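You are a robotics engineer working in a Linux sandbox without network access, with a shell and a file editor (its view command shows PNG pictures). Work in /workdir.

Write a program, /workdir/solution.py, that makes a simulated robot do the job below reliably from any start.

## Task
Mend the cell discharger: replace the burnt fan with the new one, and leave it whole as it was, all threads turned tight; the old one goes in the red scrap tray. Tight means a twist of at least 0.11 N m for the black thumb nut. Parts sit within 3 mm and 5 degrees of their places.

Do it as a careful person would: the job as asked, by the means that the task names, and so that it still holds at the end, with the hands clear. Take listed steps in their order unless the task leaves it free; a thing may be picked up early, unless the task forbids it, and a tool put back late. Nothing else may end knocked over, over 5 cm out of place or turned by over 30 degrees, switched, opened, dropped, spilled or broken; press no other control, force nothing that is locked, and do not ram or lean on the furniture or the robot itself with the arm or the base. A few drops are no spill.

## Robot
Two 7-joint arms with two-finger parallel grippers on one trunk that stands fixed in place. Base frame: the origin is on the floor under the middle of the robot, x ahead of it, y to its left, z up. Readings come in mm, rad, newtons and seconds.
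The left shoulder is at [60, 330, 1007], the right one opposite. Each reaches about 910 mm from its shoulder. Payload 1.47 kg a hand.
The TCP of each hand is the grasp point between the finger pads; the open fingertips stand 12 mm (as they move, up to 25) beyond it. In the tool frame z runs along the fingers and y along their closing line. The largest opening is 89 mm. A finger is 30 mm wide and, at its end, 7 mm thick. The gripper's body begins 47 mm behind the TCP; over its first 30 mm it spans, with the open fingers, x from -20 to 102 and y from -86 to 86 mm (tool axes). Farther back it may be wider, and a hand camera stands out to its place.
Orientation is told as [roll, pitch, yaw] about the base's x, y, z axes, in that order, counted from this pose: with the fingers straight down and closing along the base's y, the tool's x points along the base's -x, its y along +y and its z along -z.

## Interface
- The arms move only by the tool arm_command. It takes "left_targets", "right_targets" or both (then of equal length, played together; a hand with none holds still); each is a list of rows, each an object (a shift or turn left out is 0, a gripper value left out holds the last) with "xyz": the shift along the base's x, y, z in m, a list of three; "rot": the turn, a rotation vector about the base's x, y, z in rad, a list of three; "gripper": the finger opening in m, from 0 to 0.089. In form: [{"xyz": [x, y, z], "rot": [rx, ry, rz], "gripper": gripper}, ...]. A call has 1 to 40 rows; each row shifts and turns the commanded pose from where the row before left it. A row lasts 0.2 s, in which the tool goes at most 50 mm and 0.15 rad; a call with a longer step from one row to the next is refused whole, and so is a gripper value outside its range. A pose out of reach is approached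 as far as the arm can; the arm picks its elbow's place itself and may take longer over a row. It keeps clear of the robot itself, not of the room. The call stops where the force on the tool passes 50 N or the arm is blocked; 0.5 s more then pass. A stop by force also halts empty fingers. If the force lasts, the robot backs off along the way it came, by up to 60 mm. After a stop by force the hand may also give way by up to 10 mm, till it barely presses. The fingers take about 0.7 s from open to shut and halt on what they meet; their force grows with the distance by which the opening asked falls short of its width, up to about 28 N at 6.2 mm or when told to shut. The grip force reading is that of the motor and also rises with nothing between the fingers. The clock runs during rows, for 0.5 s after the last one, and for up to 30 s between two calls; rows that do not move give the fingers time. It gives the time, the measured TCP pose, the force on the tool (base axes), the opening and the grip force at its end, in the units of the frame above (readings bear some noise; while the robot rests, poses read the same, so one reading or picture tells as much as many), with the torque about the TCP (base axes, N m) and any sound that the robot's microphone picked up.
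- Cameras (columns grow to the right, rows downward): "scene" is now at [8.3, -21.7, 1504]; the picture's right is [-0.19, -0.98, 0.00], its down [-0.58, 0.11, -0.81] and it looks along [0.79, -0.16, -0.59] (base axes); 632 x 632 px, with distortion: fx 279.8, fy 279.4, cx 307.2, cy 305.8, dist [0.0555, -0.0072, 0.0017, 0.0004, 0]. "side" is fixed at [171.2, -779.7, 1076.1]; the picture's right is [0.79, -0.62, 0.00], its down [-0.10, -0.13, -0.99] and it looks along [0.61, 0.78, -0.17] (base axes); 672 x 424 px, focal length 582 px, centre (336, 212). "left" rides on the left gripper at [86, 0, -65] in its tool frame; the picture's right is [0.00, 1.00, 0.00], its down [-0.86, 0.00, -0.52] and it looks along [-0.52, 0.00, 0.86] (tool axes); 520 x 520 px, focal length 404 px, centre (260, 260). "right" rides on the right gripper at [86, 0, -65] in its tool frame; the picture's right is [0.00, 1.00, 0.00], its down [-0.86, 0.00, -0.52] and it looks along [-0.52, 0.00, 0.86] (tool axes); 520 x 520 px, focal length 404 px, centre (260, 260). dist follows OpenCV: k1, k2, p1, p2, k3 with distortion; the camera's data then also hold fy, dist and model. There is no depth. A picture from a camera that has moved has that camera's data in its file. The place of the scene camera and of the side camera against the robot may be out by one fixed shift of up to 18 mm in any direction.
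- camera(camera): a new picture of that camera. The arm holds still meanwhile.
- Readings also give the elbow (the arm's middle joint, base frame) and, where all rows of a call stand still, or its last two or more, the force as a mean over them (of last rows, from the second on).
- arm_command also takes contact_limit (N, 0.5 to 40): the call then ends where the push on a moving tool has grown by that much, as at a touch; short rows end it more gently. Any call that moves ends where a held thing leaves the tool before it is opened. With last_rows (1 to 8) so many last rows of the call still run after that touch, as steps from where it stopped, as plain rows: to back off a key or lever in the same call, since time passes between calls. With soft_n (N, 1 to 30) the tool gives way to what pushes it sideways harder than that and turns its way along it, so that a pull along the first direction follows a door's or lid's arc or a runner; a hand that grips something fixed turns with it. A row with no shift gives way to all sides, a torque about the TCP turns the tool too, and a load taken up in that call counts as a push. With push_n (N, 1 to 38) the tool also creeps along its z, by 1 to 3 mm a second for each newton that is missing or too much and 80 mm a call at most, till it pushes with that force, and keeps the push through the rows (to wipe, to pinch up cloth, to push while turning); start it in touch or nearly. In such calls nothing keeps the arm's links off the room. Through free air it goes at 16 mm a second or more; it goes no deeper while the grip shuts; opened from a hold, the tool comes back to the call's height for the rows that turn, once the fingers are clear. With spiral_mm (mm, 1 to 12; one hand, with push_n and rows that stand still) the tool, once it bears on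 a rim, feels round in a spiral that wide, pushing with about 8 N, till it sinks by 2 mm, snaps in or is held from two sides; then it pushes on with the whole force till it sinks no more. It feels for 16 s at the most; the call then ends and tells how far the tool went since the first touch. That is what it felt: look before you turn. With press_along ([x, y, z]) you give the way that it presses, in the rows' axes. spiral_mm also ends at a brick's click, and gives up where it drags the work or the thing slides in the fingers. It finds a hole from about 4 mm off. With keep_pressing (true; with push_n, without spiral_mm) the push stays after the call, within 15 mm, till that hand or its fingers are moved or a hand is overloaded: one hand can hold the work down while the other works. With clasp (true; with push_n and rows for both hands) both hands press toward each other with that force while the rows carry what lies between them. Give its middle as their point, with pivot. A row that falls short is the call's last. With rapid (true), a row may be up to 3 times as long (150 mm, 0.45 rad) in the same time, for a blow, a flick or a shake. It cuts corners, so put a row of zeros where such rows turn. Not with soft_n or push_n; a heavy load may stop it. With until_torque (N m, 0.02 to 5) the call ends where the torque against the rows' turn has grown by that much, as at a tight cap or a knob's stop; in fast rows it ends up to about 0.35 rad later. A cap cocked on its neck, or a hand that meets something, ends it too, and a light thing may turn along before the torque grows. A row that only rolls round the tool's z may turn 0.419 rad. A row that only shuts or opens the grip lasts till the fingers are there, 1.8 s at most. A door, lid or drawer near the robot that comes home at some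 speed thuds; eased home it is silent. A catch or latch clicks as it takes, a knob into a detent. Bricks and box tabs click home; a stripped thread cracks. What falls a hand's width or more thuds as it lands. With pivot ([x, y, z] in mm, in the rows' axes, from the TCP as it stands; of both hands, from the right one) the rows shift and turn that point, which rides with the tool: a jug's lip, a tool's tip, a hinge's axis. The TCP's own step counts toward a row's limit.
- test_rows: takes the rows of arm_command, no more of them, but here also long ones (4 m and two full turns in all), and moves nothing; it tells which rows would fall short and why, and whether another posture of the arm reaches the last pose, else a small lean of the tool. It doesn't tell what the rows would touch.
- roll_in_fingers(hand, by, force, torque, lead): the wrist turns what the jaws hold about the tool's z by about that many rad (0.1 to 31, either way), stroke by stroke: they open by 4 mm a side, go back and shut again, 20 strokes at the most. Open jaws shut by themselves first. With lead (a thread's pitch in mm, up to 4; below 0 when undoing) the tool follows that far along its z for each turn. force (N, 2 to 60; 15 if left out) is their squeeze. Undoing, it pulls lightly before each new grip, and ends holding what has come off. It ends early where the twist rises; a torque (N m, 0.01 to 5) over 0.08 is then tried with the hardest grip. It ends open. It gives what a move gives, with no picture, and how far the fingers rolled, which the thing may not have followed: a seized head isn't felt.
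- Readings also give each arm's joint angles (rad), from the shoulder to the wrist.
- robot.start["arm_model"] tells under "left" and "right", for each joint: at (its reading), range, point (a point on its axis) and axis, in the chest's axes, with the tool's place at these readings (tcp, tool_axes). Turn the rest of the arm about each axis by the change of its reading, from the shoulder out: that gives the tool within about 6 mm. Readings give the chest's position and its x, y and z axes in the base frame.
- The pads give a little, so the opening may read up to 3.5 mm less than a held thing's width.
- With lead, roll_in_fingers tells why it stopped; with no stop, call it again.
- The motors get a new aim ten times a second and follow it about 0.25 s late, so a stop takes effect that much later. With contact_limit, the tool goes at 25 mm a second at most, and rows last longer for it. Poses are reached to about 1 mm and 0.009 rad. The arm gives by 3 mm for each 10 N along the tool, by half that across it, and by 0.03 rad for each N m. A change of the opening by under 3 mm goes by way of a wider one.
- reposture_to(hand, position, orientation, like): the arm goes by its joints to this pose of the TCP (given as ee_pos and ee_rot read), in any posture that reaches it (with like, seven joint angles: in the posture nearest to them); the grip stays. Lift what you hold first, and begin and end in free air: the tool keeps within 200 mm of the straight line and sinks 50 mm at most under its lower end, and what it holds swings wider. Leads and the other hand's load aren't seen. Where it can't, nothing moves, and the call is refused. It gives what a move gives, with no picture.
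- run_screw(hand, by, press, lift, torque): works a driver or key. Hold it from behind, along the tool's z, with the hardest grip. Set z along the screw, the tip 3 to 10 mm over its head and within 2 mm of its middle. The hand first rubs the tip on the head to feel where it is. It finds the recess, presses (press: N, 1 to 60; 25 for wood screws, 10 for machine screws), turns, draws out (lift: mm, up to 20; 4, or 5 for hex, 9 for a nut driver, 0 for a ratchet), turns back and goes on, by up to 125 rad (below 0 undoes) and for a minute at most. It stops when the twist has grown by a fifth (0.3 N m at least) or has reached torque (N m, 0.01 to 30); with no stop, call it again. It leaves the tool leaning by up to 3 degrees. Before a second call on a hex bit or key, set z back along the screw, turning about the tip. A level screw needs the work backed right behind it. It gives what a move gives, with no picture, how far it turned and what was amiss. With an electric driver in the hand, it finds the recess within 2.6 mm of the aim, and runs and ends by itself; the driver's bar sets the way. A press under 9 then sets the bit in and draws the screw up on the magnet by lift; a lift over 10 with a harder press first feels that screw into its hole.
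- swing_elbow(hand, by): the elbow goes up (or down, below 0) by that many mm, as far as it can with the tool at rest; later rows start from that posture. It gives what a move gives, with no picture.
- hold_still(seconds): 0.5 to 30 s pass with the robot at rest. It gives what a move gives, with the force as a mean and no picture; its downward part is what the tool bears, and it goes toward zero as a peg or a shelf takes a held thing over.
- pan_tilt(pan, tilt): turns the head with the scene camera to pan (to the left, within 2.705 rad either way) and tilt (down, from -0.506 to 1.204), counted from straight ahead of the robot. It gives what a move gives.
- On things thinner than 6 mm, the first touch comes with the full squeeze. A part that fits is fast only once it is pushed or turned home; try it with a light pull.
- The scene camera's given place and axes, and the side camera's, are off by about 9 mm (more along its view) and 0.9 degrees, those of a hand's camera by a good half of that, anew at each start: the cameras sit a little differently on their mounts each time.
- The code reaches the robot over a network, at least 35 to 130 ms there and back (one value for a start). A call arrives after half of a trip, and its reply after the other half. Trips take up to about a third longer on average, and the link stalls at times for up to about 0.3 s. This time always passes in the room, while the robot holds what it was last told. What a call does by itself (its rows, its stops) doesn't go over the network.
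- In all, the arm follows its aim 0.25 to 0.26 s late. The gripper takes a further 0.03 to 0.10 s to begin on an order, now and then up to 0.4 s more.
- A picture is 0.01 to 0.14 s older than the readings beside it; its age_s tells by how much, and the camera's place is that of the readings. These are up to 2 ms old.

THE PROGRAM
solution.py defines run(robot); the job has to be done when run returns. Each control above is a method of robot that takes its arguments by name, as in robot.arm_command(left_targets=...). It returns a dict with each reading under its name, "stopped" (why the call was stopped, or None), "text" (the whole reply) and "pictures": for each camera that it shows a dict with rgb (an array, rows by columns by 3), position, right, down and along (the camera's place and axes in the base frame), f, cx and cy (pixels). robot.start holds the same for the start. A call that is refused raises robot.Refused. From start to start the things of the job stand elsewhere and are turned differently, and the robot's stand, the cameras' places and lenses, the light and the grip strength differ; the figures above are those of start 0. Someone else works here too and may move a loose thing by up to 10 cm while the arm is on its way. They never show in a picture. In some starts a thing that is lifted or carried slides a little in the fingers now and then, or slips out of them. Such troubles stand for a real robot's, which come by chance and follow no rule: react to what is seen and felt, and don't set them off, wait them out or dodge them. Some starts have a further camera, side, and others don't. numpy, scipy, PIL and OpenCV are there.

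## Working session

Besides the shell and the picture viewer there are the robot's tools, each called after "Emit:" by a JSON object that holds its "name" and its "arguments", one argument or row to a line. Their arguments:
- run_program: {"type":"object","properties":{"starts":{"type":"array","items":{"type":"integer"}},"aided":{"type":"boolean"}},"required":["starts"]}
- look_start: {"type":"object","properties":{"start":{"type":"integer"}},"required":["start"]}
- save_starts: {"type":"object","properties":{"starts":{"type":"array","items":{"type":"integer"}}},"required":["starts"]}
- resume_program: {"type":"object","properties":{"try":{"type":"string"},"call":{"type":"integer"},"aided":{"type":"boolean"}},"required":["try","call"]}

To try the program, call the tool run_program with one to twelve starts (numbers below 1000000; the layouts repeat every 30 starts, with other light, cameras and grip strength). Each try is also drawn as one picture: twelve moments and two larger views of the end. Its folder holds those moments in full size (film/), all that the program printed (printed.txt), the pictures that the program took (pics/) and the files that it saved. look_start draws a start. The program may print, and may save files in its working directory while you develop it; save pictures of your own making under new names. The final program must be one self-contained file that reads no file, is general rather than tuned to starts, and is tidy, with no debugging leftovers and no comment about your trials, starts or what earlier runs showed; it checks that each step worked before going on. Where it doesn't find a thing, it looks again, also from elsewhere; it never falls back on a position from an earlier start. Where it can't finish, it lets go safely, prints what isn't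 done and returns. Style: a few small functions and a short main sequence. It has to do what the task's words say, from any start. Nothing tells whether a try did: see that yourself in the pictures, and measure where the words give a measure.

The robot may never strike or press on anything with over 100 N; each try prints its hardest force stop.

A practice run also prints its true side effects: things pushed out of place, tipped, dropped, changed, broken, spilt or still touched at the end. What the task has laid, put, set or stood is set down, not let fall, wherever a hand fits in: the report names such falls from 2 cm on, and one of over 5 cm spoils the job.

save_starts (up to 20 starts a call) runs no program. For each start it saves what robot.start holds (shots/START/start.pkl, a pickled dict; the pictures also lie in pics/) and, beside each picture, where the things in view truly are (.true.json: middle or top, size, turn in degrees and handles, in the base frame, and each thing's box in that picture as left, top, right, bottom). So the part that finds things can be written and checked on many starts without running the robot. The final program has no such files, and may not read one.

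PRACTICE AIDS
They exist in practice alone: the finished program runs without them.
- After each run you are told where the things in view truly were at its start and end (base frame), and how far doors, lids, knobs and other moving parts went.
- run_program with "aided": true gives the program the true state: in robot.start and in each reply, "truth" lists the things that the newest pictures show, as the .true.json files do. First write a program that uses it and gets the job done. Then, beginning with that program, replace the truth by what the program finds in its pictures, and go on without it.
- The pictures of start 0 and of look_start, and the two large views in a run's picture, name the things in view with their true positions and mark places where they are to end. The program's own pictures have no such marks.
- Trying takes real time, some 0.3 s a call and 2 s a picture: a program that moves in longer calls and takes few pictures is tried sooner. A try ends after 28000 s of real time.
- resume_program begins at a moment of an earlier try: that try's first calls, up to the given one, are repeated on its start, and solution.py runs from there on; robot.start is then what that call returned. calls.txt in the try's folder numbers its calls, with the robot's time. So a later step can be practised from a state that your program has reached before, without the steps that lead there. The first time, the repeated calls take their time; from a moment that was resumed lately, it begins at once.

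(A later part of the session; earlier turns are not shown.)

Emit:
{"name": "run_program", "arguments": {
  "starts": [32,33,34,44,48,50,52,54,56,57,58,40],
  "aided": true
}}

```text
start 32: the program ran to its end; ended at 51 s after 46 calls; force stops 0; side effects: none; picture: runs/008_start32/film.png
truly, at the start (base frame, mm): cell discharger middle [654.0, -237.0, 798.0], turned -78.0 degrees; new fan middle [781.0, -230.0, 750.0], turned -105.0 degrees; dust filter middle [659.0, -262.0, 836.0], turned -78.0 degrees; fan guard middle [659.0, -262.0, 844.0], turned -78.0 degrees; black thumb nut middle [636.0, -246.0, 855.0], turned -78.0 degrees; black thumb nut middle [683.0, -277.0, 855.0], turned -78.0 degrees; burnt fan middle [659.0, -262.0, 822.0], turned -78.0 degrees; scrap top [673.0, 1.0, 744.0], turned -96.0 degrees
truly, at the end (base frame, mm): cell discharger middle [654.0, -237.0, 798.0], turned -78.0 degrees; new fan middle [781.0, -230.0, 750.0], turned -105.0 degrees; dust filter middle [659.0, -262.0, 836.0], turned -78.0 degrees; fan guard middle [659.0, -262.0, 844.0], turned -78.0 degrees; black thumb nut middle [636.0, -246.0, 855.0], turned -78.0 degrees; black thumb nut middle [683.0, -277.0, 855.0], turned -78.0 degrees; burnt fan middle [659.0, -262.0, 822.0], turned -78.0 degrees; scrap top [673.0, 1.0, 744.0], turned -96.0 degrees; discharger leaflet middle [949.0, -367.0, 873.0], turned -90.0 degrees; red scrap tray middle [673.0, 1.0, 754.0], turned -96.0 degrees; new carbon filter middle [931.0, -86.0, 745.0], turned 20.0 degrees
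ize': [20.0, 20.0, 14.0], 'yaw': -78.0, 'tilt': 0, 'foot_top_z': [848.0, 862.0]}, {'name': 'burnt fan', 'centre': [659.0, -262.0, 822.0], 'size': [50.0, 50.0, 20.0], 'yaw': -78.0, 'tilt': 0, 'foot_top_z': [812.0, 832.0]}, {'name': 'scrap', 'top': [673.0, 1.0, 744.0], 'size': [104.0, 124.0], 'yaw': -96.0}, {'name': 'discharger leaflet', 'centre': [949.0, -367.0, 873.0], 'size': [315.0, 193.0, 265.0], 'yaw': -90.0, 'tilt': 0, 'foot_top_z': [740.0, 1005.0]}, {'name': 'red scrap tray', 'centre': [673.0, 1.0, 754.0], 'size': [110.0, 130.0, 28.0], 'yaw': -96.0, 'tilt': 0, 'foot_top_z': [740.0, 768.0]}, {'name': 'new carbon filter', 'centre': [931.0, -86.0, 745.0], 'size': [134.0, 10.0, 182.0], 'yaw': 20.0, 'tilt': 90, 'foot_top_z': [740.0, 750.0]}]
go [ 731. -230.  880.] | [ 731.4 -229.9  880.8] [-0.004, -0.049, -0.202] F [-0.1, -0.4, 0.1] T [0.0, 0.02, -0.02] o 88.7 0.1 j7 -2.7 t 51.0 None
   true tcp [ 730.51 -230.4   880.78] [-0.0034 -0.0494 -0.2049]
TRUTH [{'name': 'cell discharger', 'centre': [654.0, -237.0, 798.0], 'size': [170.0, 110.0, 116.0], 'yaw': -78.0, 'tilt': 0, 'foot_top_z': [740.0, 856.0]}, {'name': 'new fan', 'centre': [781.0, -230.0, 750.0], 'size': [50.0, 50.0, 20.0], 'yaw': -105.0, 'tilt': 0, 'foot_top_z': [740.0, 760.0]}, {'name': 'dust filter', 'centre': [659.0, -262.0, 836.0], 'size': [53.0, 53.0, 8.0], 'yaw': -78.0, 'tilt': 0, 'foot_top_z': [832.0, 840.0]}, {'name': 'fan guard', 'centre': [659.0, -262.0, 844.0], 'size': [56.0, 56.0, 8.0], 'yaw': -78.0, 'tilt': 0, 'foot_top_z': [840.0, 848.0]}, {'name': 'black thumb nut', 'centre': [636.0, -246.0, 855.0], 'size': [20.0, 20.0, 14.0], 'yaw': -78.0, 'tilt': 0, 'foot_top_z': [848.0, 862.0]}, {'name': 'black thumb nut', 'centre': [683.0, -277.0, 855.0], 'size': [20.0, 20.0, 14.0], 'yaw': -78.0, 'tilt': 0, 'foot_top_z':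 [848.0, 862.0]}, {'name': 'burnt fan', 'centre': [659.0, -262.0, 822.0], 'size': [50.0, 50.0, 20.0], 'yaw': -78.0, 'tilt': 0, 'foot_top_z': [812.0, 832.0]}, {'name': 'scrap', 'top': [673.0, 1.0, 744.0], 'size': [104.0, 124.0], 'yaw': -96.0}, {'name': 'discharger leaflet', 'centre': [949.0, -367.0, 873.0], 'size': [315.0, 193.0, 265.0], 'yaw': -90.0, 'tilt': 0, 'foot_top_z': [740.0, 1005.0]}, {'name': 'red scrap tray', 'centre': [673.0, 1.0, 754.0], 'size': [110.0, 130.0, 28.0], 'yaw': -96.0, 'tilt': 0, 'foot_top_z': [740.0, 768.0]}, {'name': 'new carbon filter', 'centre': [931.0, -86.0, 745.0], 'size': [134.0, 10.0, 182.0], 'yaw': 20.0, 'tilt': 90, 'foot_top_z': [740.0, 750.0]}]

start 33: the program ran to its end; ended at 52 s after 46 calls; force stops 0; side effects: none; picture: runs/008_start33/film.png
truly, at the start (base frame, mm): cell discharger middle [691.0, -112.0, 798.0], turned -94.0 degrees; new fan middle [575.0, -117.0, 750.0], turned 26.0 degrees; dust filter middle [689.0, -136.0, 836.0], turned -94.0 degrees; fan guard middle [689.0, -136.0, 844.0], turned -94.0 degrees; black thumb nut middle [670.0, -115.0, 855.0], turned -94.0 degrees; black thumb nut middle [707.0, -158.0, 855.0], turned -94.0 degrees; burnt fan middle [689.0, -136.0, 822.0], turned -94.0 degrees; scrap top [685.0, 101.0, 744.0], turned -84.0 degrees; red scrap tray middle [685.0, 101.0, 754.0], turned -84.0 degrees
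truly, at the end (base frame, mm): cell discharger middle [691.0, -112.0, 798.0], turned -94.0 degrees; new fan middle [575.0, -117.0, 750.0], turned 26.0 degrees; dust filter middle [689.0, -136.0, 836.0], turned -94.0 degrees; fan guard middle [689.0, -136.0, 844.0], turned -94.0 degrees; black thumb nut middle [670.0, -115.0, 855.0], turned -94.0 degrees; black thumb nut middle [707.0, -158.0, 855.0], turned -94.0 degrees; burnt fan middle [689.0, -136.0, 822.0], turned -94.0 degrees; scrap top [685.0, 101.0, 744.0], turned -84.0 degrees; red scrap tray middle [685.0, 101.0, 754.0], turned -84.0 degrees; new carbon filter middle [881.0, -36.0, 745.0], turned 20.0 degrees; discharger leaflet middle [901.0, -319.0, 873.0], turned -90.0 degrees
': [20.0, 20.0, 14.0], 'yaw': -94.0, 'tilt': 0, 'foot_top_z': [848.0, 862.0]}, {'name': 'burnt fan', 'centre': [689.0, -136.0, 822.0], 'size': [50.0, 50.0, 20.0], 'yaw': -94.0, 'tilt': 0, 'foot_top_z': [812.0, 832.0]}, {'name': 'scrap', 'top': [685.0, 101.0, 744.0], 'size': [104.0, 124.0], 'yaw': -84.0}, {'name': 'red scrap tray', 'centre': [685.0, 101.0, 754.0], 'size': [110.0, 130.0, 28.0], 'yaw': -84.0, 'tilt': 0, 'foot_top_z': [740.0, 768.0]}, {'name': 'new carbon filter', 'centre': [881.0, -36.0, 745.0], 'size': [134.0, 10.0, 182.0], 'yaw': 20.0, 'tilt': 90, 'foot_top_z': [740.0, 750.0]}, {'name': 'discharger leaflet', 'centre': [901.0, -319.0, 873.0], 'size': [315.0, 193.0, 265.0], 'yaw': -90.0, 'tilt': 0, 'foot_top_z': [740.0, 1005.0]}]
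go [ 525. -117.  880.] | [ 526.4 -116.7  879.3] [0.0, -0.051, -0.199] F [-0.3, -0.2, 0.5] T [0.0, -0.04, 0.0] o 88.8 0.0 j7 -2.59 t 51.5 None
   true tcp [ 525.82 -117.5   879.54] [-0.0004 -0.0523 -0.1997]
TRUTH [{'name': 'cell discharger', 'centre': [691.0, -112.0, 798.0], 'size': [170.0, 110.0, 116.0], 'yaw': -94.0, 'tilt': 0, 'foot_top_z': [740.0, 856.0]}, {'name': 'new fan', 'centre': [575.0, -117.0, 750.0], 'size': [50.0, 50.0, 20.0], 'yaw': 26.0, 'tilt': 0, 'foot_top_z': [740.0, 760.0]}, {'name': 'dust filter', 'centre': [689.0, -136.0, 836.0], 'size': [53.0, 53.0, 8.0], 'yaw': -94.0, 'tilt': 0, 'foot_top_z': [832.0, 840.0]}, {'name': 'fan guard', 'centre': [689.0, -136.0, 844.0], 'size': [56.0, 56.0, 8.0], 'yaw': -94.0, 'tilt': 0, 'foot_top_z': [840.0, 848.0]}, {'name': 'black thumb nut', 'centre': [670.0, -115.0, 855.0], 'size': [20.0, 20.0, 14.0], 'yaw': -94.0, 'tilt': 0, 'foot_top_z': [848.0, 862.0]}, {'name': 'black thumb nut', 'centre': [707.0, -158.0, 855.0], 'size': [20.0, 20.0, 14.0], 'yaw': -94.0, 'tilt': 0, 'foot_top_z': [848.0, 862.0]}, {'name': 'burnt fan', 'centre': [689.0, -136.0, 822.0], 'size': [50.0, 50.0, 20.0], 'yaw': -94.0, 'tilt': 0, 'foot_top_z': [812.0, 832.0]}, {'name': 'scrap', 'top': [685.0, 101.0, 744.0], 'size': [104.0, 124.0], 'yaw': -84.0}, {'name': 'red scrap tray', 'centre': [685.0, 101.0, 754.0], 'size': [110.0, 130.0, 28.0], 'yaw': -84.0, 'tilt': 0, 'foot_top_z': [740.0, 768.0]}, {'name': 'new carbon filter', 'centre': [881.0, -36.0, 745.0], 'size': [134.0, 10.0, 182.0], 'yaw': 20.0, 'tilt': 90, 'foot_top_z': [740.0, 750.0]}, {'name': 'discharger leaflet', 'centre': [901.0, -319.0, 873.0], 'size': [315.0, 193.0, 265.0], 'yaw': -90.0, 'tilt': 0, 'foot_top_z': [740.0, 1005.0]}]

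start 34: the program ran to its end; ended at 47 s after 46 calls; force stops 0; side effects: none; picture: runs/008_start34/film.png
truly, at the start (base frame, mm): cell discharger middle [698.0, -203.0, 798.0], turned -92.0 degrees; new fan middle [565.0, -313.0, 750.0], turned 62.0 degrees; dust filter middle [698.0, -228.0, 836.0], turned -92.0 degrees; fan guard middle [698.0, -228.0, 844.0], turned -92.0 degrees; black thumb nut middle [678.0, -207.0, 855.0], turned -92.0 degrees; black thumb nut middle [717.0, -248.0, 855.0], turned -92.0 degrees; burnt fan middle [698.0, -228.0, 822.0], turned -92.0 degrees; scrap top [645.0, 14.0, 744.0], turned -86.0 degrees; red scrap tray middle [645.0, 14.0, 754.0], turned -86.0 degrees
truly, at the end (base frame, mm): cell discharger middle [698.0, -203.0, 798.0], turned -92.0 degrees; new fan middle [565.0, -313.0, 750.0], turned 62.0 degrees; dust filter middle [698.0, -228.0, 836.0], turned -92.0 degrees; fan guard middle [698.0, -228.0, 844.0], turned -92.0 degrees; black thumb nut middle [678.0, -207.0, 855.0], turned -92.0 degrees; black thumb nut middle [717.0, -248.0, 855.0], turned -92.0 degrees; burnt fan middle [698.0, -228.0, 822.0], turned -92.0 degrees; scrap top [645.0, 14.0, 744.0], turned -86.0 degrees; red scrap tray middle [645.0, 14.0, 754.0], turned -86.0 degrees; discharger leaflet middle [899.0, -417.0, 873.0], turned -90.0 degrees; new carbon filter middle [881.0, -136.0, 745.0], turned 20.0 degrees
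], 'size': [20.0, 20.0, 14.0], 'yaw': -92.0, 'tilt': 0, 'foot_top_z': [848.0, 862.0]}, {'name': 'black thumb nut', 'centre': [717.0, -248.0, 855.0], 'size': [20.0, 20.0, 14.0], 'yaw': -92.0, 'tilt': 0, 'foot_top_z': [848.0, 862.0]}, {'name': 'burnt fan', 'centre': [698.0, -228.0, 822.0], 'size': [50.0, 50.0, 20.0], 'yaw': -92.0, 'tilt': 0, 'foot_top_z': [812.0, 832.0]}, {'name': 'scrap', 'top': [645.0, 14.0, 744.0], 'size': [104.0, 124.0], 'yaw': -86.0}, {'name': 'red scrap tray', 'centre': [645.0, 14.0, 754.0], 'size': [110.0, 130.0, 28.0], 'yaw': -86.0, 'tilt': 0, 'foot_top_z': [740.0, 768.0]}, {'name': 'discharger leaflet', 'centre': [899.0, -417.0, 873.0], 'size': [315.0, 193.0, 265.0], 'yaw': -90.0, 'tilt': 0, 'foot_top_z': [740.0, 1005.0]}]
go [ 515. -313.  880.] | [ 514.2 -313.4  878.8] [0.049, 0.306, 2.438] F [-0.2, 0.4, -0.6] T [0.0, 0.04, -0.03] o 88.9 0.0 j7 0.017 t 46.6 None
   true tcp [ 514.05 -313.06  878.86] [0.0506 0.308  2.4366]
TRUTH [{'name': 'cell discharger', 'centre': [698.0, -203.0, 798.0], 'size': [170.0, 110.0, 116.0], 'yaw': -92.0, 'tilt': 0, 'foot_top_z': [740.0, 856.0]}, {'name': 'new fan', 'centre': [565.0, -313.0, 750.0], 'size': [50.0, 50.0, 20.0], 'yaw': 62.0, 'tilt': 0, 'foot_top_z': [740.0, 760.0]}, {'name': 'dust filter', 'centre': [698.0, -228.0, 836.0], 'size': [53.0, 53.0, 8.0], 'yaw': -92.0, 'tilt': 0, 'foot_top_z': [832.0, 840.0]}, {'name': 'fan guard', 'centre': [698.0, -228.0, 844.0], 'size': [56.0, 56.0, 8.0], 'yaw': -92.0, 'tilt': 0, 'foot_top_z': [840.0, 848.0]}, {'name': 'black thumb nut', 'centre': [678.0, -207.0, 855.0], 'size': [20.0, 20.0, 14.0], 'yaw': -92.0, 'tilt': 0, 'foot_top_z': [848.0, 862.0]}, {'name': 'black thumb nut', 'centre': [717.0, -248.0, 855.0], 'size': [20.0, 20.0, 14.0], 'yaw': -92.0, 'tilt': 0, 'foot_top_z':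 [848.0, 862.0]}, {'name': 'burnt fan', 'centre': [698.0, -228.0, 822.0], 'size': [50.0, 50.0, 20.0], 'yaw': -92.0, 'tilt': 0, 'foot_top_z': [812.0, 832.0]}, {'name': 'scrap', 'top': [645.0, 14.0, 744.0], 'size': [104.0, 124.0], 'yaw': -86.0}, {'name': 'red scrap tray', 'centre': [645.0, 14.0, 754.0], 'size': [110.0, 130.0, 28.0], 'yaw': -86.0, 'tilt': 0, 'foot_top_z': [740.0, 768.0]}, {'name': 'discharger leaflet', 'centre': [899.0, -417.0, 873.0], 'size': [315.0, 193.0, 265.0], 'yaw': -90.0, 'tilt': 0, 'foot_top_z': [740.0, 1005.0]}, {'name': 'new carbon filter', 'centre': [881.0, -136.0, 745.0], 'size': [134.0, 10.0, 182.0], 'yaw': 20.0, 'tilt': 90, 'foot_top_z': [740.0, 750.0]}]

start 44: the program ran to its end; ended at 53 s after 46 calls; force stops 0; side effects: none; picture: runs/008_start44/film.png
truly, at the start (base frame, mm): cell discharger middle [662.0, -81.0, 798.0], turned -82.0 degrees; new fan middle [778.0, -64.0, 750.0], turned 98.0 degrees; dust filter middle [666.0, -106.0, 836.0], turned -82.0 degrees; fan guard middle [666.0, -106.0, 844.0], turned -82.0 degrees; black thumb nut middle [643.0, -89.0, 855.0], turned -82.0 degrees; black thumb nut middle [688.0, -123.0, 855.0], turned -82.0 degrees; burnt fan middle [666.0, -106.0, 822.0], turned -82.0 degrees; scrap top [725.0, 101.0, 744.0], turned -74.0 degrees
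truly, at the end (base frame, mm): cell discharger middle [662.0, -81.0, 798.0], turned -82.0 degrees; new fan middle [778.0, -64.0, 750.0], turned 98.0 degrees; dust filter middle [666.0, -106.0, 836.0], turned -82.0 degrees; fan guard middle [666.0, -106.0, 844.0], turned -82.0 degrees; black thumb nut middle [643.0, -89.0, 855.0], turned -82.0 degrees; black thumb nut middle [688.0, -123.0, 855.0], turned -82.0 degrees; burnt fan middle [666.0, -106.0, 822.0], turned -82.0 degrees; scrap top [725.0, 101.0, 744.0], turned -74.0 degrees; red scrap tray middle [725.0, 101.0, 754.0], turned -74.0 degrees; new carbon filter middle [931.0, 14.0, 745.0], turned 20.0 degrees; discharger leaflet middle [947.0, -269.0, 873.0], turned -90.0 degrees
5.0], 'size': [20.0, 20.0, 14.0], 'yaw': -82.0, 'tilt': 0, 'foot_top_z': [848.0, 862.0]}, {'name': 'burnt fan', 'centre': [666.0, -106.0, 822.0], 'size': [50.0, 50.0, 20.0], 'yaw': -82.0, 'tilt': 0, 'foot_top_z': [812.0, 832.0]}, {'name': 'scrap', 'top': [725.0, 101.0, 744.0], 'size': [104.0, 124.0], 'yaw': -74.0}, {'name': 'red scrap tray', 'centre': [725.0, 101.0, 754.0], 'size': [110.0, 130.0, 28.0], 'yaw': -74.0, 'tilt': 0, 'foot_top_z': [740.0, 768.0]}, {'name': 'new carbon filter', 'centre': [931.0, 14.0, 745.0], 'size': [134.0, 10.0, 182.0], 'yaw': 20.0, 'tilt': 90, 'foot_top_z': [740.0, 750.0]}, {'name': 'discharger leaflet', 'centre': [947.0, -269.0, 873.0], 'size': [315.0, 193.0, 265.0], 'yaw': -90.0, 'tilt': 0, 'foot_top_z': [740.0, 1005.0]}]
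go [728. -64. 880.] | [725.5 -64.3 881.2] [0.002, -0.049, -0.199] F [-0.2, 0.3, -0.3] T [0.0, 0.04, 0.05] o 88.8 0.1 j7 -2.621 t 52.9 None
   true tcp [725.02 -64.13 881.22] [ 0.0021 -0.0476 -0.1969]
TRUTH [{'name': 'cell discharger', 'centre': [662.0, -81.0, 798.0], 'size': [170.0, 110.0, 116.0], 'yaw': -82.0, 'tilt': 0, 'foot_top_z': [740.0, 856.0]}, {'name': 'new fan', 'centre': [778.0, -64.0, 750.0], 'size': [50.0, 50.0, 20.0], 'yaw': 98.0, 'tilt': 0, 'foot_top_z': [740.0, 760.0]}, {'name': 'dust filter', 'centre': [666.0, -106.0, 836.0], 'size': [53.0, 53.0, 8.0], 'yaw': -82.0, 'tilt': 0, 'foot_top_z': [832.0, 840.0]}, {'name': 'fan guard', 'centre': [666.0, -106.0, 844.0], 'size': [56.0, 56.0, 8.0], 'yaw': -82.0, 'tilt': 0, 'foot_top_z': [840.0, 848.0]}, {'name': 'black thumb nut', 'centre': [643.0, -89.0, 855.0], 'size': [20.0, 20.0, 14.0], 'yaw': -82.0, 'tilt': 0, 'foot_top_z': [848.0, 862.0]}, {'name': 'black thumb nut', 'centre': [688.0, -123.0, 855.0], 'size': [20.0, 20.0, 14.0], 'yaw': -82.0, 'tilt': 0, 'foot_top_z': [848.0, 862.0]}, {'name': 'burnt fan', 'centre': [666.0, -106.0, 822.0], 'size': [50.0, 50.0, 20.0], 'yaw': -82.0, 'tilt': 0, 'foot_top_z': [812.0, 832.0]}, {'name': 'scrap', 'top': [725.0, 101.0, 744.0], 'size': [104.0, 124.0], 'yaw': -74.0}, {'name': 'red scrap tray', 'centre': [725.0, 101.0, 754.0], 'size': [110.0, 130.0, 28.0], 'yaw': -74.0, 'tilt': 0, 'foot_top_z': [740.0, 768.0]}, {'name': 'new carbon filter', 'centre': [931.0, 14.0, 745.0], 'size': [134.0, 10.0, 182.0], 'yaw': 20.0, 'tilt': 90, 'foot_top_z': [740.0, 750.0]}, {'name': 'discharger leaflet', 'centre': [947.0, -269.0, 873.0], 'size': [315.0, 193.0, 265.0], 'yaw': -90.0, 'tilt': 0, 'foot_top_z': [740.0, 1005.0]}]

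start 48: the program ran to its end; ended at 49 s after 46 calls; force stops 0; side effects: none; picture: runs/008_start48/film.png
truly, at the start (base frame, mm): cell discharger middle [664.0, -239.0, 798.0], turned -101.0 degrees; new fan middle [641.0, -430.0, 750.0], turned 151.0 degrees; dust filter middle [660.0, -264.0, 836.0], turned -101.0 degrees; fan guard middle [660.0, -264.0, 844.0], turned -101.0 degrees; black thumb nut middle [644.0, -241.0, 855.0], turned -101.0 degrees; black thumb nut middle [675.0, -288.0, 855.0], turned -101.0 degrees; burnt fan middle [660.0, -264.0, 822.0], turned -101.0 degrees; scrap top [628.0, -34.0, 744.0], turned -96.0 degrees; red scrap tray middle [628.0, -34.0, 754.0], turned -96.0 degrees
truly, at the end (base frame, mm): cell discharger middle [664.0, -239.0, 798.0], turned -101.0 degrees; new fan middle [641.0, -430.0, 750.0], turned 151.0 degrees; dust filter middle [660.0, -264.0, 836.0], turned -101.0 degrees; fan guard middle [660.0, -264.0, 844.0], turned -101.0 degrees; black thumb nut middle [644.0, -241.0, 855.0], turned -101.0 degrees; black thumb nut middle [675.0, -288.0, 855.0], turned -101.0 degrees; burnt fan middle [660.0, -264.0, 822.0], turned -101.0 degrees; scrap top [628.0, -34.0, 744.0], turned -96.0 degrees; discharger leaflet middle [899.0, -417.0, 873.0], turned -90.0 degrees; red scrap tray middle [628.0, -34.0, 754.0], turned -96.0 degrees; new carbon filter middle [881.0, -136.0, 745.0], turned 20.0 degrees
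0, 20.0, 14.0], 'yaw': -101.0, 'tilt': 0, 'foot_top_z': [848.0, 862.0]}, {'name': 'black thumb nut', 'centre': [675.0, -288.0, 855.0], 'size': [20.0, 20.0, 14.0], 'yaw': -101.0, 'tilt': 0, 'foot_top_z': [848.0, 862.0]}, {'name': 'burnt fan', 'centre': [660.0, -264.0, 822.0], 'size': [50.0, 50.0, 20.0], 'yaw': -101.0, 'tilt': 0, 'foot_top_z': [812.0, 832.0]}, {'name': 'scrap', 'top': [628.0, -34.0, 744.0], 'size': [104.0, 124.0], 'yaw': -96.0}, {'name': 'discharger leaflet', 'centre': [899.0, -417.0, 873.0], 'size': [315.0, 193.0, 265.0], 'yaw': -90.0, 'tilt': 0, 'foot_top_z': [740.0, 1005.0]}, {'name': 'red scrap tray', 'centre': [628.0, -34.0, 754.0], 'size': [110.0, 130.0, 28.0], 'yaw': -96.0, 'tilt': 0, 'foot_top_z': [740.0, 768.0]}]
go [ 591. -430.  880.] | [ 589.1 -429.6  879.7] [-0.021, 0.3, 2.318] F [0.5, 0.2, -0.4] T [0.02, 0.0, -0.02] o 88.8 0.0 j7 -0.12 t 48.8 None
   true tcp [ 589.45 -430.04  879.76] [-0.0215  0.3009  2.3174]
TRUTH [{'name': 'cell discharger', 'centre': [664.0, -239.0, 798.0], 'size': [170.0, 110.0, 116.0], 'yaw': -101.0, 'tilt': 0, 'foot_top_z': [740.0, 856.0]}, {'name': 'new fan', 'centre': [641.0, -430.0, 750.0], 'size': [50.0, 50.0, 20.0], 'yaw': 151.0, 'tilt': 0, 'foot_top_z': [740.0, 760.0]}, {'name': 'dust filter', 'centre': [660.0, -264.0, 836.0], 'size': [53.0, 53.0, 8.0], 'yaw': -101.0, 'tilt': 0, 'foot_top_z': [832.0, 840.0]}, {'name': 'fan guard', 'centre': [660.0, -264.0, 844.0], 'size': [56.0, 56.0, 8.0], 'yaw': -101.0, 'tilt': 0, 'foot_top_z': [840.0, 848.0]}, {'name': 'black thumb nut', 'centre': [644.0, -241.0, 855.0], 'size': [20.0, 20.0, 14.0], 'yaw': -101.0, 'tilt': 0, 'foot_top_z': [848.0, 862.0]}, {'name': 'black thumb nut', 'centre': [675.0, -288.0, 855.0], 'size': [20.0, 20.0, 14.0], 'yaw': -101.0, 'tilt': 0, 'foot_top_z':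 [848.0, 862.0]}, {'name': 'burnt fan', 'centre': [660.0, -264.0, 822.0], 'size': [50.0, 50.0, 20.0], 'yaw': -101.0, 'tilt': 0, 'foot_top_z': [812.0, 832.0]}, {'name': 'scrap', 'top': [628.0, -34.0, 744.0], 'size': [104.0, 124.0], 'yaw': -96.0}, {'name': 'discharger leaflet', 'centre': [899.0, -417.0, 873.0], 'size': [315.0, 193.0, 265.0], 'yaw': -90.0, 'tilt': 0, 'foot_top_z': [740.0, 1005.0]}, {'name': 'red scrap tray', 'centre': [628.0, -34.0, 754.0], 'size': [110.0, 130.0, 28.0], 'yaw': -96.0, 'tilt': 0, 'foot_top_z': [740.0, 768.0]}, {'name': 'new carbon filter', 'centre': [881.0, -136.0, 745.0], 'size': [134.0, 10.0, 182.0], 'yaw': 20.0, 'tilt': 90, 'foot_top_z': [740.0, 750.0]}]

start 50: the program ran to its end; ended at 51 s after 46 calls; force stops 0; side effects: none; picture: runs/008_start50/film.png
truly, at the start (base frame, mm): cell discharger middle [681.0, -77.0, 798.0], turned -59.0 degrees; new fan middle [768.0, -264.0, 750.0], turned 88.0 degrees; dust filter middle [694.0, -98.0, 836.0], turned -59.0 degrees; fan guard middle [694.0, -98.0, 844.0], turned -59.0 degrees; black thumb nut middle [666.0, -92.0, 855.0], turned -59.0 degrees; black thumb nut middle [721.0, -105.0, 855.0], turned -59.0 degrees; burnt fan middle [694.0, -98.0, 822.0], turned -59.0 degrees; scrap top [719.0, 139.0, 744.0], turned -125.0 degrees; red scrap tray middle [719.0, 139.0, 754.0], turned -125.0 degrees
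truly, at the end (base frame, mm): cell discharger middle [681.0, -77.0, 798.0], turned -59.0 degrees; new fan middle [768.0, -264.0, 750.0], turned 88.0 degrees; dust filter middle [694.0, -98.0, 836.0], turned -59.0 degrees; fan guard middle [694.0, -98.0, 844.0], turned -59.0 degrees; black thumb nut middle [666.0, -92.0, 855.0], turned -59.0 degrees; black thumb nut middle [721.0, -105.0, 855.0], turned -59.0 degrees; burnt fan middle [694.0, -98.0, 822.0], turned -59.0 degrees; scrap top [719.0, 139.0, 744.0], turned -125.0 degrees; discharger leaflet middle [949.0, -267.0, 873.0], turned -90.0 degrees; new carbon filter middle [931.0, 14.0, 745.0], turned 20.0 degrees; red scrap tray middle [719.0, 139.0, 754.0], turned -125.0 degrees
size': [20.0, 20.0, 14.0], 'yaw': -59.0, 'tilt': 0, 'foot_top_z': [848.0, 862.0]}, {'name': 'black thumb nut', 'centre': [721.0, -105.0, 855.0], 'size': [20.0, 20.0, 14.0], 'yaw': -59.0, 'tilt': 0, 'foot_top_z': [848.0, 862.0]}, {'name': 'burnt fan', 'centre': [694.0, -98.0, 822.0], 'size': [50.0, 50.0, 20.0], 'yaw': -59.0, 'tilt': 0, 'foot_top_z': [812.0, 832.0]}, {'name': 'scrap', 'top': [719.0, 139.0, 744.0], 'size': [104.0, 124.0], 'yaw': -125.0}, {'name': 'discharger leaflet', 'centre': [949.0, -267.0, 873.0], 'size': [315.0, 193.0, 265.0], 'yaw': -90.0, 'tilt': 0, 'foot_top_z': [740.0, 1005.0]}, {'name': 'new carbon filter', 'centre': [931.0, 14.0, 745.0], 'size': [134.0, 10.0, 182.0], 'yaw': 20.0, 'tilt': 90, 'foot_top_z': [740.0, 750.0]}]
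go [ 718. -264.  880.] | [ 718.7 -263.2  880. ] [0.002, -0.051, -0.197] F [0.6, 0.6, 0.1] T [0.0, -0.01, 0.0] o 88.8 0.0 j7 -3.056 t 51.4 None
   true tcp [ 718.74 -263.99  879.68] [ 0.0026 -0.0516 -0.1984]
TRUTH [{'name': 'cell discharger', 'centre': [681.0, -77.0, 798.0], 'size': [170.0, 110.0, 116.0], 'yaw': -59.0, 'tilt': 0, 'foot_top_z': [740.0, 856.0]}, {'name': 'new fan', 'centre': [768.0, -264.0, 750.0], 'size': [50.0, 50.0, 20.0], 'yaw': 88.0, 'tilt': 0, 'foot_top_z': [740.0, 760.0]}, {'name': 'dust filter', 'centre': [694.0, -98.0, 836.0], 'size': [53.0, 53.0, 8.0], 'yaw': -59.0, 'tilt': 0, 'foot_top_z': [832.0, 840.0]}, {'name': 'fan guard', 'centre': [694.0, -98.0, 844.0], 'size': [56.0, 56.0, 8.0], 'yaw': -59.0, 'tilt': 0, 'foot_top_z': [840.0, 848.0]}, {'name': 'black thumb nut', 'centre': [666.0, -92.0, 855.0], 'size': [20.0, 20.0, 14.0], 'yaw': -59.0, 'tilt': 0, 'foot_top_z': [848.0, 862.0]}, {'name': 'black thumb nut', 'centre': [721.0, -105.0, 855.0], 'size': [20.0, 20.0, 14.0], 'yaw': -59.0, 'tilt': 0, 'foot_top_z': [848.0, 862.0]}, {'name': 'burnt fan', 'centre': [694.0, -98.0, 822.0], 'size': [50.0, 50.0, 20.0], 'yaw': -59.0, 'tilt': 0, 'foot_top_z': [812.0, 832.0]}, {'name': 'scrap', 'top': [719.0, 139.0, 744.0], 'size': [104.0, 124.0], 'yaw': -125.0}, {'name': 'discharger leaflet', 'centre': [949.0, -267.0, 873.0], 'size': [315.0, 193.0, 265.0], 'yaw': -90.0, 'tilt': 0, 'foot_top_z': [740.0, 1005.0]}, {'name': 'new carbon filter', 'centre': [931.0, 14.0, 745.0], 'size': [134.0, 10.0, 182.0], 'yaw': 20.0, 'tilt': 90, 'foot_top_z': [740.0, 750.0]}, {'name': 'red scrap tray', 'centre': [719.0, 139.0, 754.0], 'size': [110.0, 130.0, 28.0], 'yaw': -125.0, 'tilt': 0, 'foot_top_z': [740.0, 768.0]}]

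start 52: the program ran to its end; ended at 54 s after 46 calls; force stops 0; side effects: none; picture: runs/008_start52/film.png
truly, at the start (base frame, mm): cell discharger middle [673.0, -114.0, 798.0], turned -56.0 degrees; new fan middle [677.0, -319.0, 750.0], turned 126.0 degrees; dust filter middle [688.0, -135.0, 836.0], turned -56.0 degrees; fan guard middle [688.0, -135.0, 844.0], turned -56.0 degrees; black thumb nut middle [660.0, -129.0, 855.0], turned -56.0 degrees; black thumb nut middle [715.0, -140.0, 855.0], turned -56.0 degrees; burnt fan middle [688.0, -135.0, 822.0], turned -56.0 degrees; scrap top [689.0, 114.0, 744.0], turned -94.0 degrees; red scrap tray middle [689.0, 114.0, 754.0], turned -94.0 degrees
truly, at the end (base frame, mm): cell discharger middle [673.0, -114.0, 798.0], turned -56.0 degrees; new fan middle [677.0, -319.0, 750.0], turned 126.0 degrees; dust filter middle [688.0, -135.0, 836.0], turned -56.0 degrees; fan guard middle [688.0, -135.0, 844.0], turned -56.0 degrees; black thumb nut middle [660.0, -129.0, 855.0], turned -56.0 degrees; black thumb nut middle [715.0, -140.0, 855.0], turned -56.0 degrees; burnt fan middle [688.0, -135.0, 822.0], turned -56.0 degrees; scrap top [689.0, 114.0, 744.0], turned -94.0 degrees; discharger leaflet middle [889.0, -272.0, 873.0], turned -90.0 degrees; new carbon filter middle [881.0, 14.0, 745.0], turned 20.0 degrees
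 'size': [53.0, 53.0, 8.0], 'yaw': -56.0, 'tilt': 0, 'foot_top_z': [832.0, 840.0]}, {'name': 'fan guard', 'centre': [688.0, -135.0, 844.0], 'size': [56.0, 56.0, 8.0], 'yaw': -56.0, 'tilt': 0, 'foot_top_z': [840.0, 848.0]}, {'name': 'black thumb nut', 'centre': [660.0, -129.0, 855.0], 'size': [20.0, 20.0, 14.0], 'yaw': -56.0, 'tilt': 0, 'foot_top_z': [848.0, 862.0]}, {'name': 'black thumb nut', 'centre': [715.0, -140.0, 855.0], 'size': [20.0, 20.0, 14.0], 'yaw': -56.0, 'tilt': 0, 'foot_top_z': [848.0, 862.0]}, {'name': 'burnt fan', 'centre': [688.0, -135.0, 822.0], 'size': [50.0, 50.0, 20.0], 'yaw': -56.0, 'tilt': 0, 'foot_top_z': [812.0, 832.0]}, {'name': 'scrap', 'top': [689.0, 114.0, 744.0], 'size': [104.0, 124.0], 'yaw': -94.0}, {'name': 'discharger leaflet', 'centre': [889.0, -272.0, 873.0], 'size': [315.0, 193.0, 265.0], 'yaw': -90.0, 'tilt': 0, 'foot_top_z': [740.0, 1005.0]}]
go [ 627. -319.  880.] | [ 627.3 -320.4  884.7] [-0.001, -0.052, -0.199] F [0.0, -0.7, 0.2] T [-0.03, -0.03, 0.0] o 88.7 0.1 j7 -2.328 t 53.8 None
   true tcp [ 626.46 -320.61  884.41] [-0.0022 -0.0497 -0.1989]
TRUTH [{'name': 'cell discharger', 'centre': [673.0, -114.0, 798.0], 'size': [170.0, 110.0, 116.0], 'yaw': -56.0, 'tilt': 0, 'foot_top_z': [740.0, 856.0]}, {'name': 'new fan', 'centre': [677.0, -319.0, 750.0], 'size': [50.0, 50.0, 20.0], 'yaw': 126.0, 'tilt': 0, 'foot_top_z': [740.0, 760.0]}, {'name': 'dust filter', 'centre': [688.0, -135.0, 836.0], 'size': [53.0, 53.0, 8.0], 'yaw': -56.0, 'tilt': 0, 'foot_top_z': [832.0, 840.0]}, {'name': 'fan guard', 'centre': [688.0, -135.0, 844.0], 'size': [56.0, 56.0, 8.0], 'yaw': -56.0, 'tilt': 0, 'foot_top_z': [840.0, 848.0]}, {'name': 'black thumb nut', 'centre': [660.0, -129.0, 855.0], 'size': [20.0, 20.0, 14.0], 'yaw': -56.0, 'tilt': 0, 'foot_top_z':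 [848.0, 862.0]}, {'name': 'black thumb nut', 'centre': [715.0, -140.0, 855.0], 'size': [20.0, 20.0, 14.0], 'yaw': -56.0, 'tilt': 0, 'foot_top_z': [848.0, 862.0]}, {'name': 'burnt fan', 'centre': [688.0, -135.0, 822.0], 'size': [50.0, 50.0, 20.0], 'yaw': -56.0, 'tilt': 0, 'foot_top_z': [812.0, 832.0]}, {'name': 'scrap', 'top': [689.0, 114.0, 744.0], 'size': [104.0, 124.0], 'yaw': -94.0}, {'name': 'discharger leaflet', 'centre': [889.0, -272.0, 873.0], 'size': [315.0, 193.0, 265.0], 'yaw': -90.0, 'tilt': 0, 'foot_top_z': [740.0, 1005.0]}, {'name': 'new carbon filter', 'centre': [881.0, 14.0, 745.0], 'size': [134.0, 10.0, 182.0], 'yaw': 20.0, 'tilt': 90, 'foot_top_z': [740.0, 750.0]}]

start 54: the program ran to its end; ended at 54 s after 46 calls; force stops 0; side effects: none; picture: runs/008_start54/film.png
truly, at the start (base frame, mm): cell discharger middle [722.0, -121.0, 798.0], turned -95.0 degrees; new fan middle [764.0, -264.0, 750.0], turned 43.0 degrees; dust filter middle [719.0, -146.0, 836.0], turned -95.0 degrees; fan guard middle [719.0, -146.0, 844.0], turned -95.0 degrees; black thumb nut middle [701.0, -124.0, 855.0], turned -95.0 degrees; black thumb nut middle [737.0, -168.0, 855.0], turned -95.0 degrees; burnt fan middle [719.0, -146.0, 822.0], turned -95.0 degrees; scrap top [724.0, 125.0, 744.0], turned -82.0 degrees; red scrap tray middle [724.0, 125.0, 754.0], turned -82.0 degrees
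truly, at the end (base frame, mm): cell discharger middle [722.0, -121.0, 798.0], turned -95.0 degrees; new fan middle [764.0, -264.0, 750.0], turned 43.0 degrees; dust filter middle [719.0, -146.0, 836.0], turned -95.0 degrees; fan guard middle [719.0, -146.0, 844.0], turned -95.0 degrees; black thumb nut middle [701.0, -124.0, 855.0], turned -95.0 degrees; black thumb nut middle [737.0, -168.0, 855.0], turned -95.0 degrees; burnt fan middle [719.0, -146.0, 822.0], turned -95.0 degrees; scrap top [724.0, 125.0, 744.0], turned -82.0 degrees; discharger leaflet middle [949.0, -317.0, 873.0], turned -90.0 degrees; new carbon filter middle [931.0, -36.0, 745.0], turned 20.0 degrees; red scrap tray middle [724.0, 125.0, 754.0], turned -82.0 degrees
20.0, 20.0, 14.0], 'yaw': -95.0, 'tilt': 0, 'foot_top_z': [848.0, 862.0]}, {'name': 'burnt fan', 'centre': [719.0, -146.0, 822.0], 'size': [50.0, 50.0, 20.0], 'yaw': -95.0, 'tilt': 0, 'foot_top_z': [812.0, 832.0]}, {'name': 'scrap', 'top': [724.0, 125.0, 744.0], 'size': [104.0, 124.0], 'yaw': -82.0}, {'name': 'discharger leaflet', 'centre': [949.0, -317.0, 873.0], 'size': [315.0, 193.0, 265.0], 'yaw': -90.0, 'tilt': 0, 'foot_top_z': [740.0, 1005.0]}, {'name': 'new carbon filter', 'centre': [931.0, -36.0, 745.0], 'size': [134.0, 10.0, 182.0], 'yaw': 20.0, 'tilt': 90, 'foot_top_z': [740.0, 750.0]}, {'name': 'red scrap tray', 'centre': [724.0, 125.0, 754.0], 'size': [110.0, 130.0, 28.0], 'yaw': -82.0, 'tilt': 0, 'foot_top_z': [740.0, 768.0]}]
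go [ 714. -264.  880.] | [ 714.  -264.7  880.7] [-0.002, -0.052, -0.197] F [-0.8, 0.4, 0.4] T [-0.01, 0.0, 0.04] o 88.7 0.1 j7 -3.018 t 53.4 None
   true tcp [ 712.94 -264.82  880.68] [-0.0006 -0.0505 -0.1977]
TRUTH [{'name': 'cell discharger', 'centre': [722.0, -121.0, 798.0], 'size': [170.0, 110.0, 116.0], 'yaw': -95.0, 'tilt': 0, 'foot_top_z': [740.0, 856.0]}, {'name': 'new fan', 'centre': [764.0, -264.0, 750.0], 'size': [50.0, 50.0, 20.0], 'yaw': 43.0, 'tilt': 0, 'foot_top_z': [740.0, 760.0]}, {'name': 'dust filter', 'centre': [719.0, -146.0, 836.0], 'size': [53.0, 53.0, 8.0], 'yaw': -95.0, 'tilt': 0, 'foot_top_z': [832.0, 840.0]}, {'name': 'fan guard', 'centre': [719.0, -146.0, 844.0], 'size': [56.0, 56.0, 8.0], 'yaw': -95.0, 'tilt': 0, 'foot_top_z': [840.0, 848.0]}, {'name': 'black thumb nut', 'centre': [701.0, -124.0, 855.0], 'size': [20.0, 20.0, 14.0], 'yaw': -95.0, 'tilt': 0, 'foot_top_z': [848.0, 862.0]}, {'name': 'black thumb nut', 'centre': [737.0, -168.0, 855.0], 'size': [20.0, 20.0, 14.0], 'yaw': -95.0, 'tilt': 0, 'foot_top_z': [848.0, 862.0]}, {'name': 'burnt fan', 'centre': [719.0, -146.0, 822.0], 'size': [50.0, 50.0, 20.0], 'yaw': -95.0, 'tilt': 0, 'foot_top_z': [812.0, 832.0]}, {'name': 'scrap', 'top': [724.0, 125.0, 744.0], 'size': [104.0, 124.0], 'yaw': -82.0}, {'name': 'discharger leaflet', 'centre': [949.0, -317.0, 873.0], 'size': [315.0, 193.0, 265.0], 'yaw': -90.0, 'tilt': 0, 'foot_top_z': [740.0, 1005.0]}, {'name': 'new carbon filter', 'centre': [931.0, -36.0, 745.0], 'size': [134.0, 10.0, 182.0], 'yaw': 20.0, 'tilt': 90, 'foot_top_z': [740.0, 750.0]}, {'name': 'red scrap tray', 'centre': [724.0, 125.0, 754.0], 'size': [110.0, 130.0, 28.0], 'yaw': -82.0, 'tilt': 0, 'foot_top_z': [740.0, 768.0]}]

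start 56: the program ran to its end; ended at 56 s after 46 calls; force stops 0; side effects: none; picture: runs/008_start56/film.png
truly, at the start (base frame, mm): cell discharger middle [689.0, -107.0, 798.0], turned -68.0 degrees; new fan middle [564.0, -203.0, 750.0], turned 3.0 degrees; dust filter middle [699.0, -131.0, 836.0], turned -68.0 degrees; fan guard middle [699.0, -131.0, 844.0], turned -68.0 degrees; black thumb nut middle [673.0, -119.0, 855.0], turned -68.0 degrees; black thumb nut middle [725.0, -142.0, 855.0], turned -68.0 degrees; burnt fan middle [699.0, -131.0, 822.0], turned -68.0 degrees; scrap top [605.0, 94.0, 744.0], turned -103.0 degrees; red scrap tray middle [605.0, 94.0, 754.0], turned -103.0 degrees
truly, at the end (base frame, mm): cell discharger middle [689.0, -107.0, 798.0], turned -68.0 degrees; new fan middle [564.0, -203.0, 750.0], turned 3.0 degrees; dust filter middle [699.0, -131.0, 836.0], turned -68.0 degrees; fan guard middle [699.0, -131.0, 844.0], turned -68.0 degrees; black thumb nut middle [673.0, -119.0, 855.0], turned -68.0 degrees; black thumb nut middle [725.0, -142.0, 855.0], turned -68.0 degrees; burnt fan middle [699.0, -131.0, 822.0], turned -68.0 degrees; scrap top [605.0, 94.0, 744.0], turned -103.0 degrees; red scrap tray middle [605.0, 94.0, 754.0], turned -103.0 degrees; discharger leaflet middle [899.0, -317.0, 873.0], turned -90.0 degrees; new carbon filter middle [881.0, -36.0, 745.0], turned 20.0 degrees
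e': [20.0, 20.0, 14.0], 'yaw': -68.0, 'tilt': 0, 'foot_top_z': [848.0, 862.0]}, {'name': 'black thumb nut', 'centre': [725.0, -142.0, 855.0], 'size': [20.0, 20.0, 14.0], 'yaw': -68.0, 'tilt': 0, 'foot_top_z': [848.0, 862.0]}, {'name': 'burnt fan', 'centre': [699.0, -131.0, 822.0], 'size': [50.0, 50.0, 20.0], 'yaw': -68.0, 'tilt': 0, 'foot_top_z': [812.0, 832.0]}, {'name': 'scrap', 'top': [605.0, 94.0, 744.0], 'size': [104.0, 124.0], 'yaw': -103.0}, {'name': 'red scrap tray', 'centre': [605.0, 94.0, 754.0], 'size': [110.0, 130.0, 28.0], 'yaw': -103.0, 'tilt': 0, 'foot_top_z': [740.0, 768.0]}, {'name': 'discharger leaflet', 'centre': [899.0, -317.0, 873.0], 'size': [315.0, 193.0, 265.0], 'yaw': -90.0, 'tilt': 0, 'foot_top_z': [740.0, 1005.0]}]
go [ 514. -203.  880.] | [ 513.7 -203.1  881.5] [0.0, -0.051, -0.201] F [0.6, -0.4, -0.3] T [0.01, 0.01, -0.01] o 88.8 0.0 j7 -2.698 t 55.9 None
   true tcp [ 513.89 -203.6   881.27] [ 0.0012 -0.0515 -0.1998]
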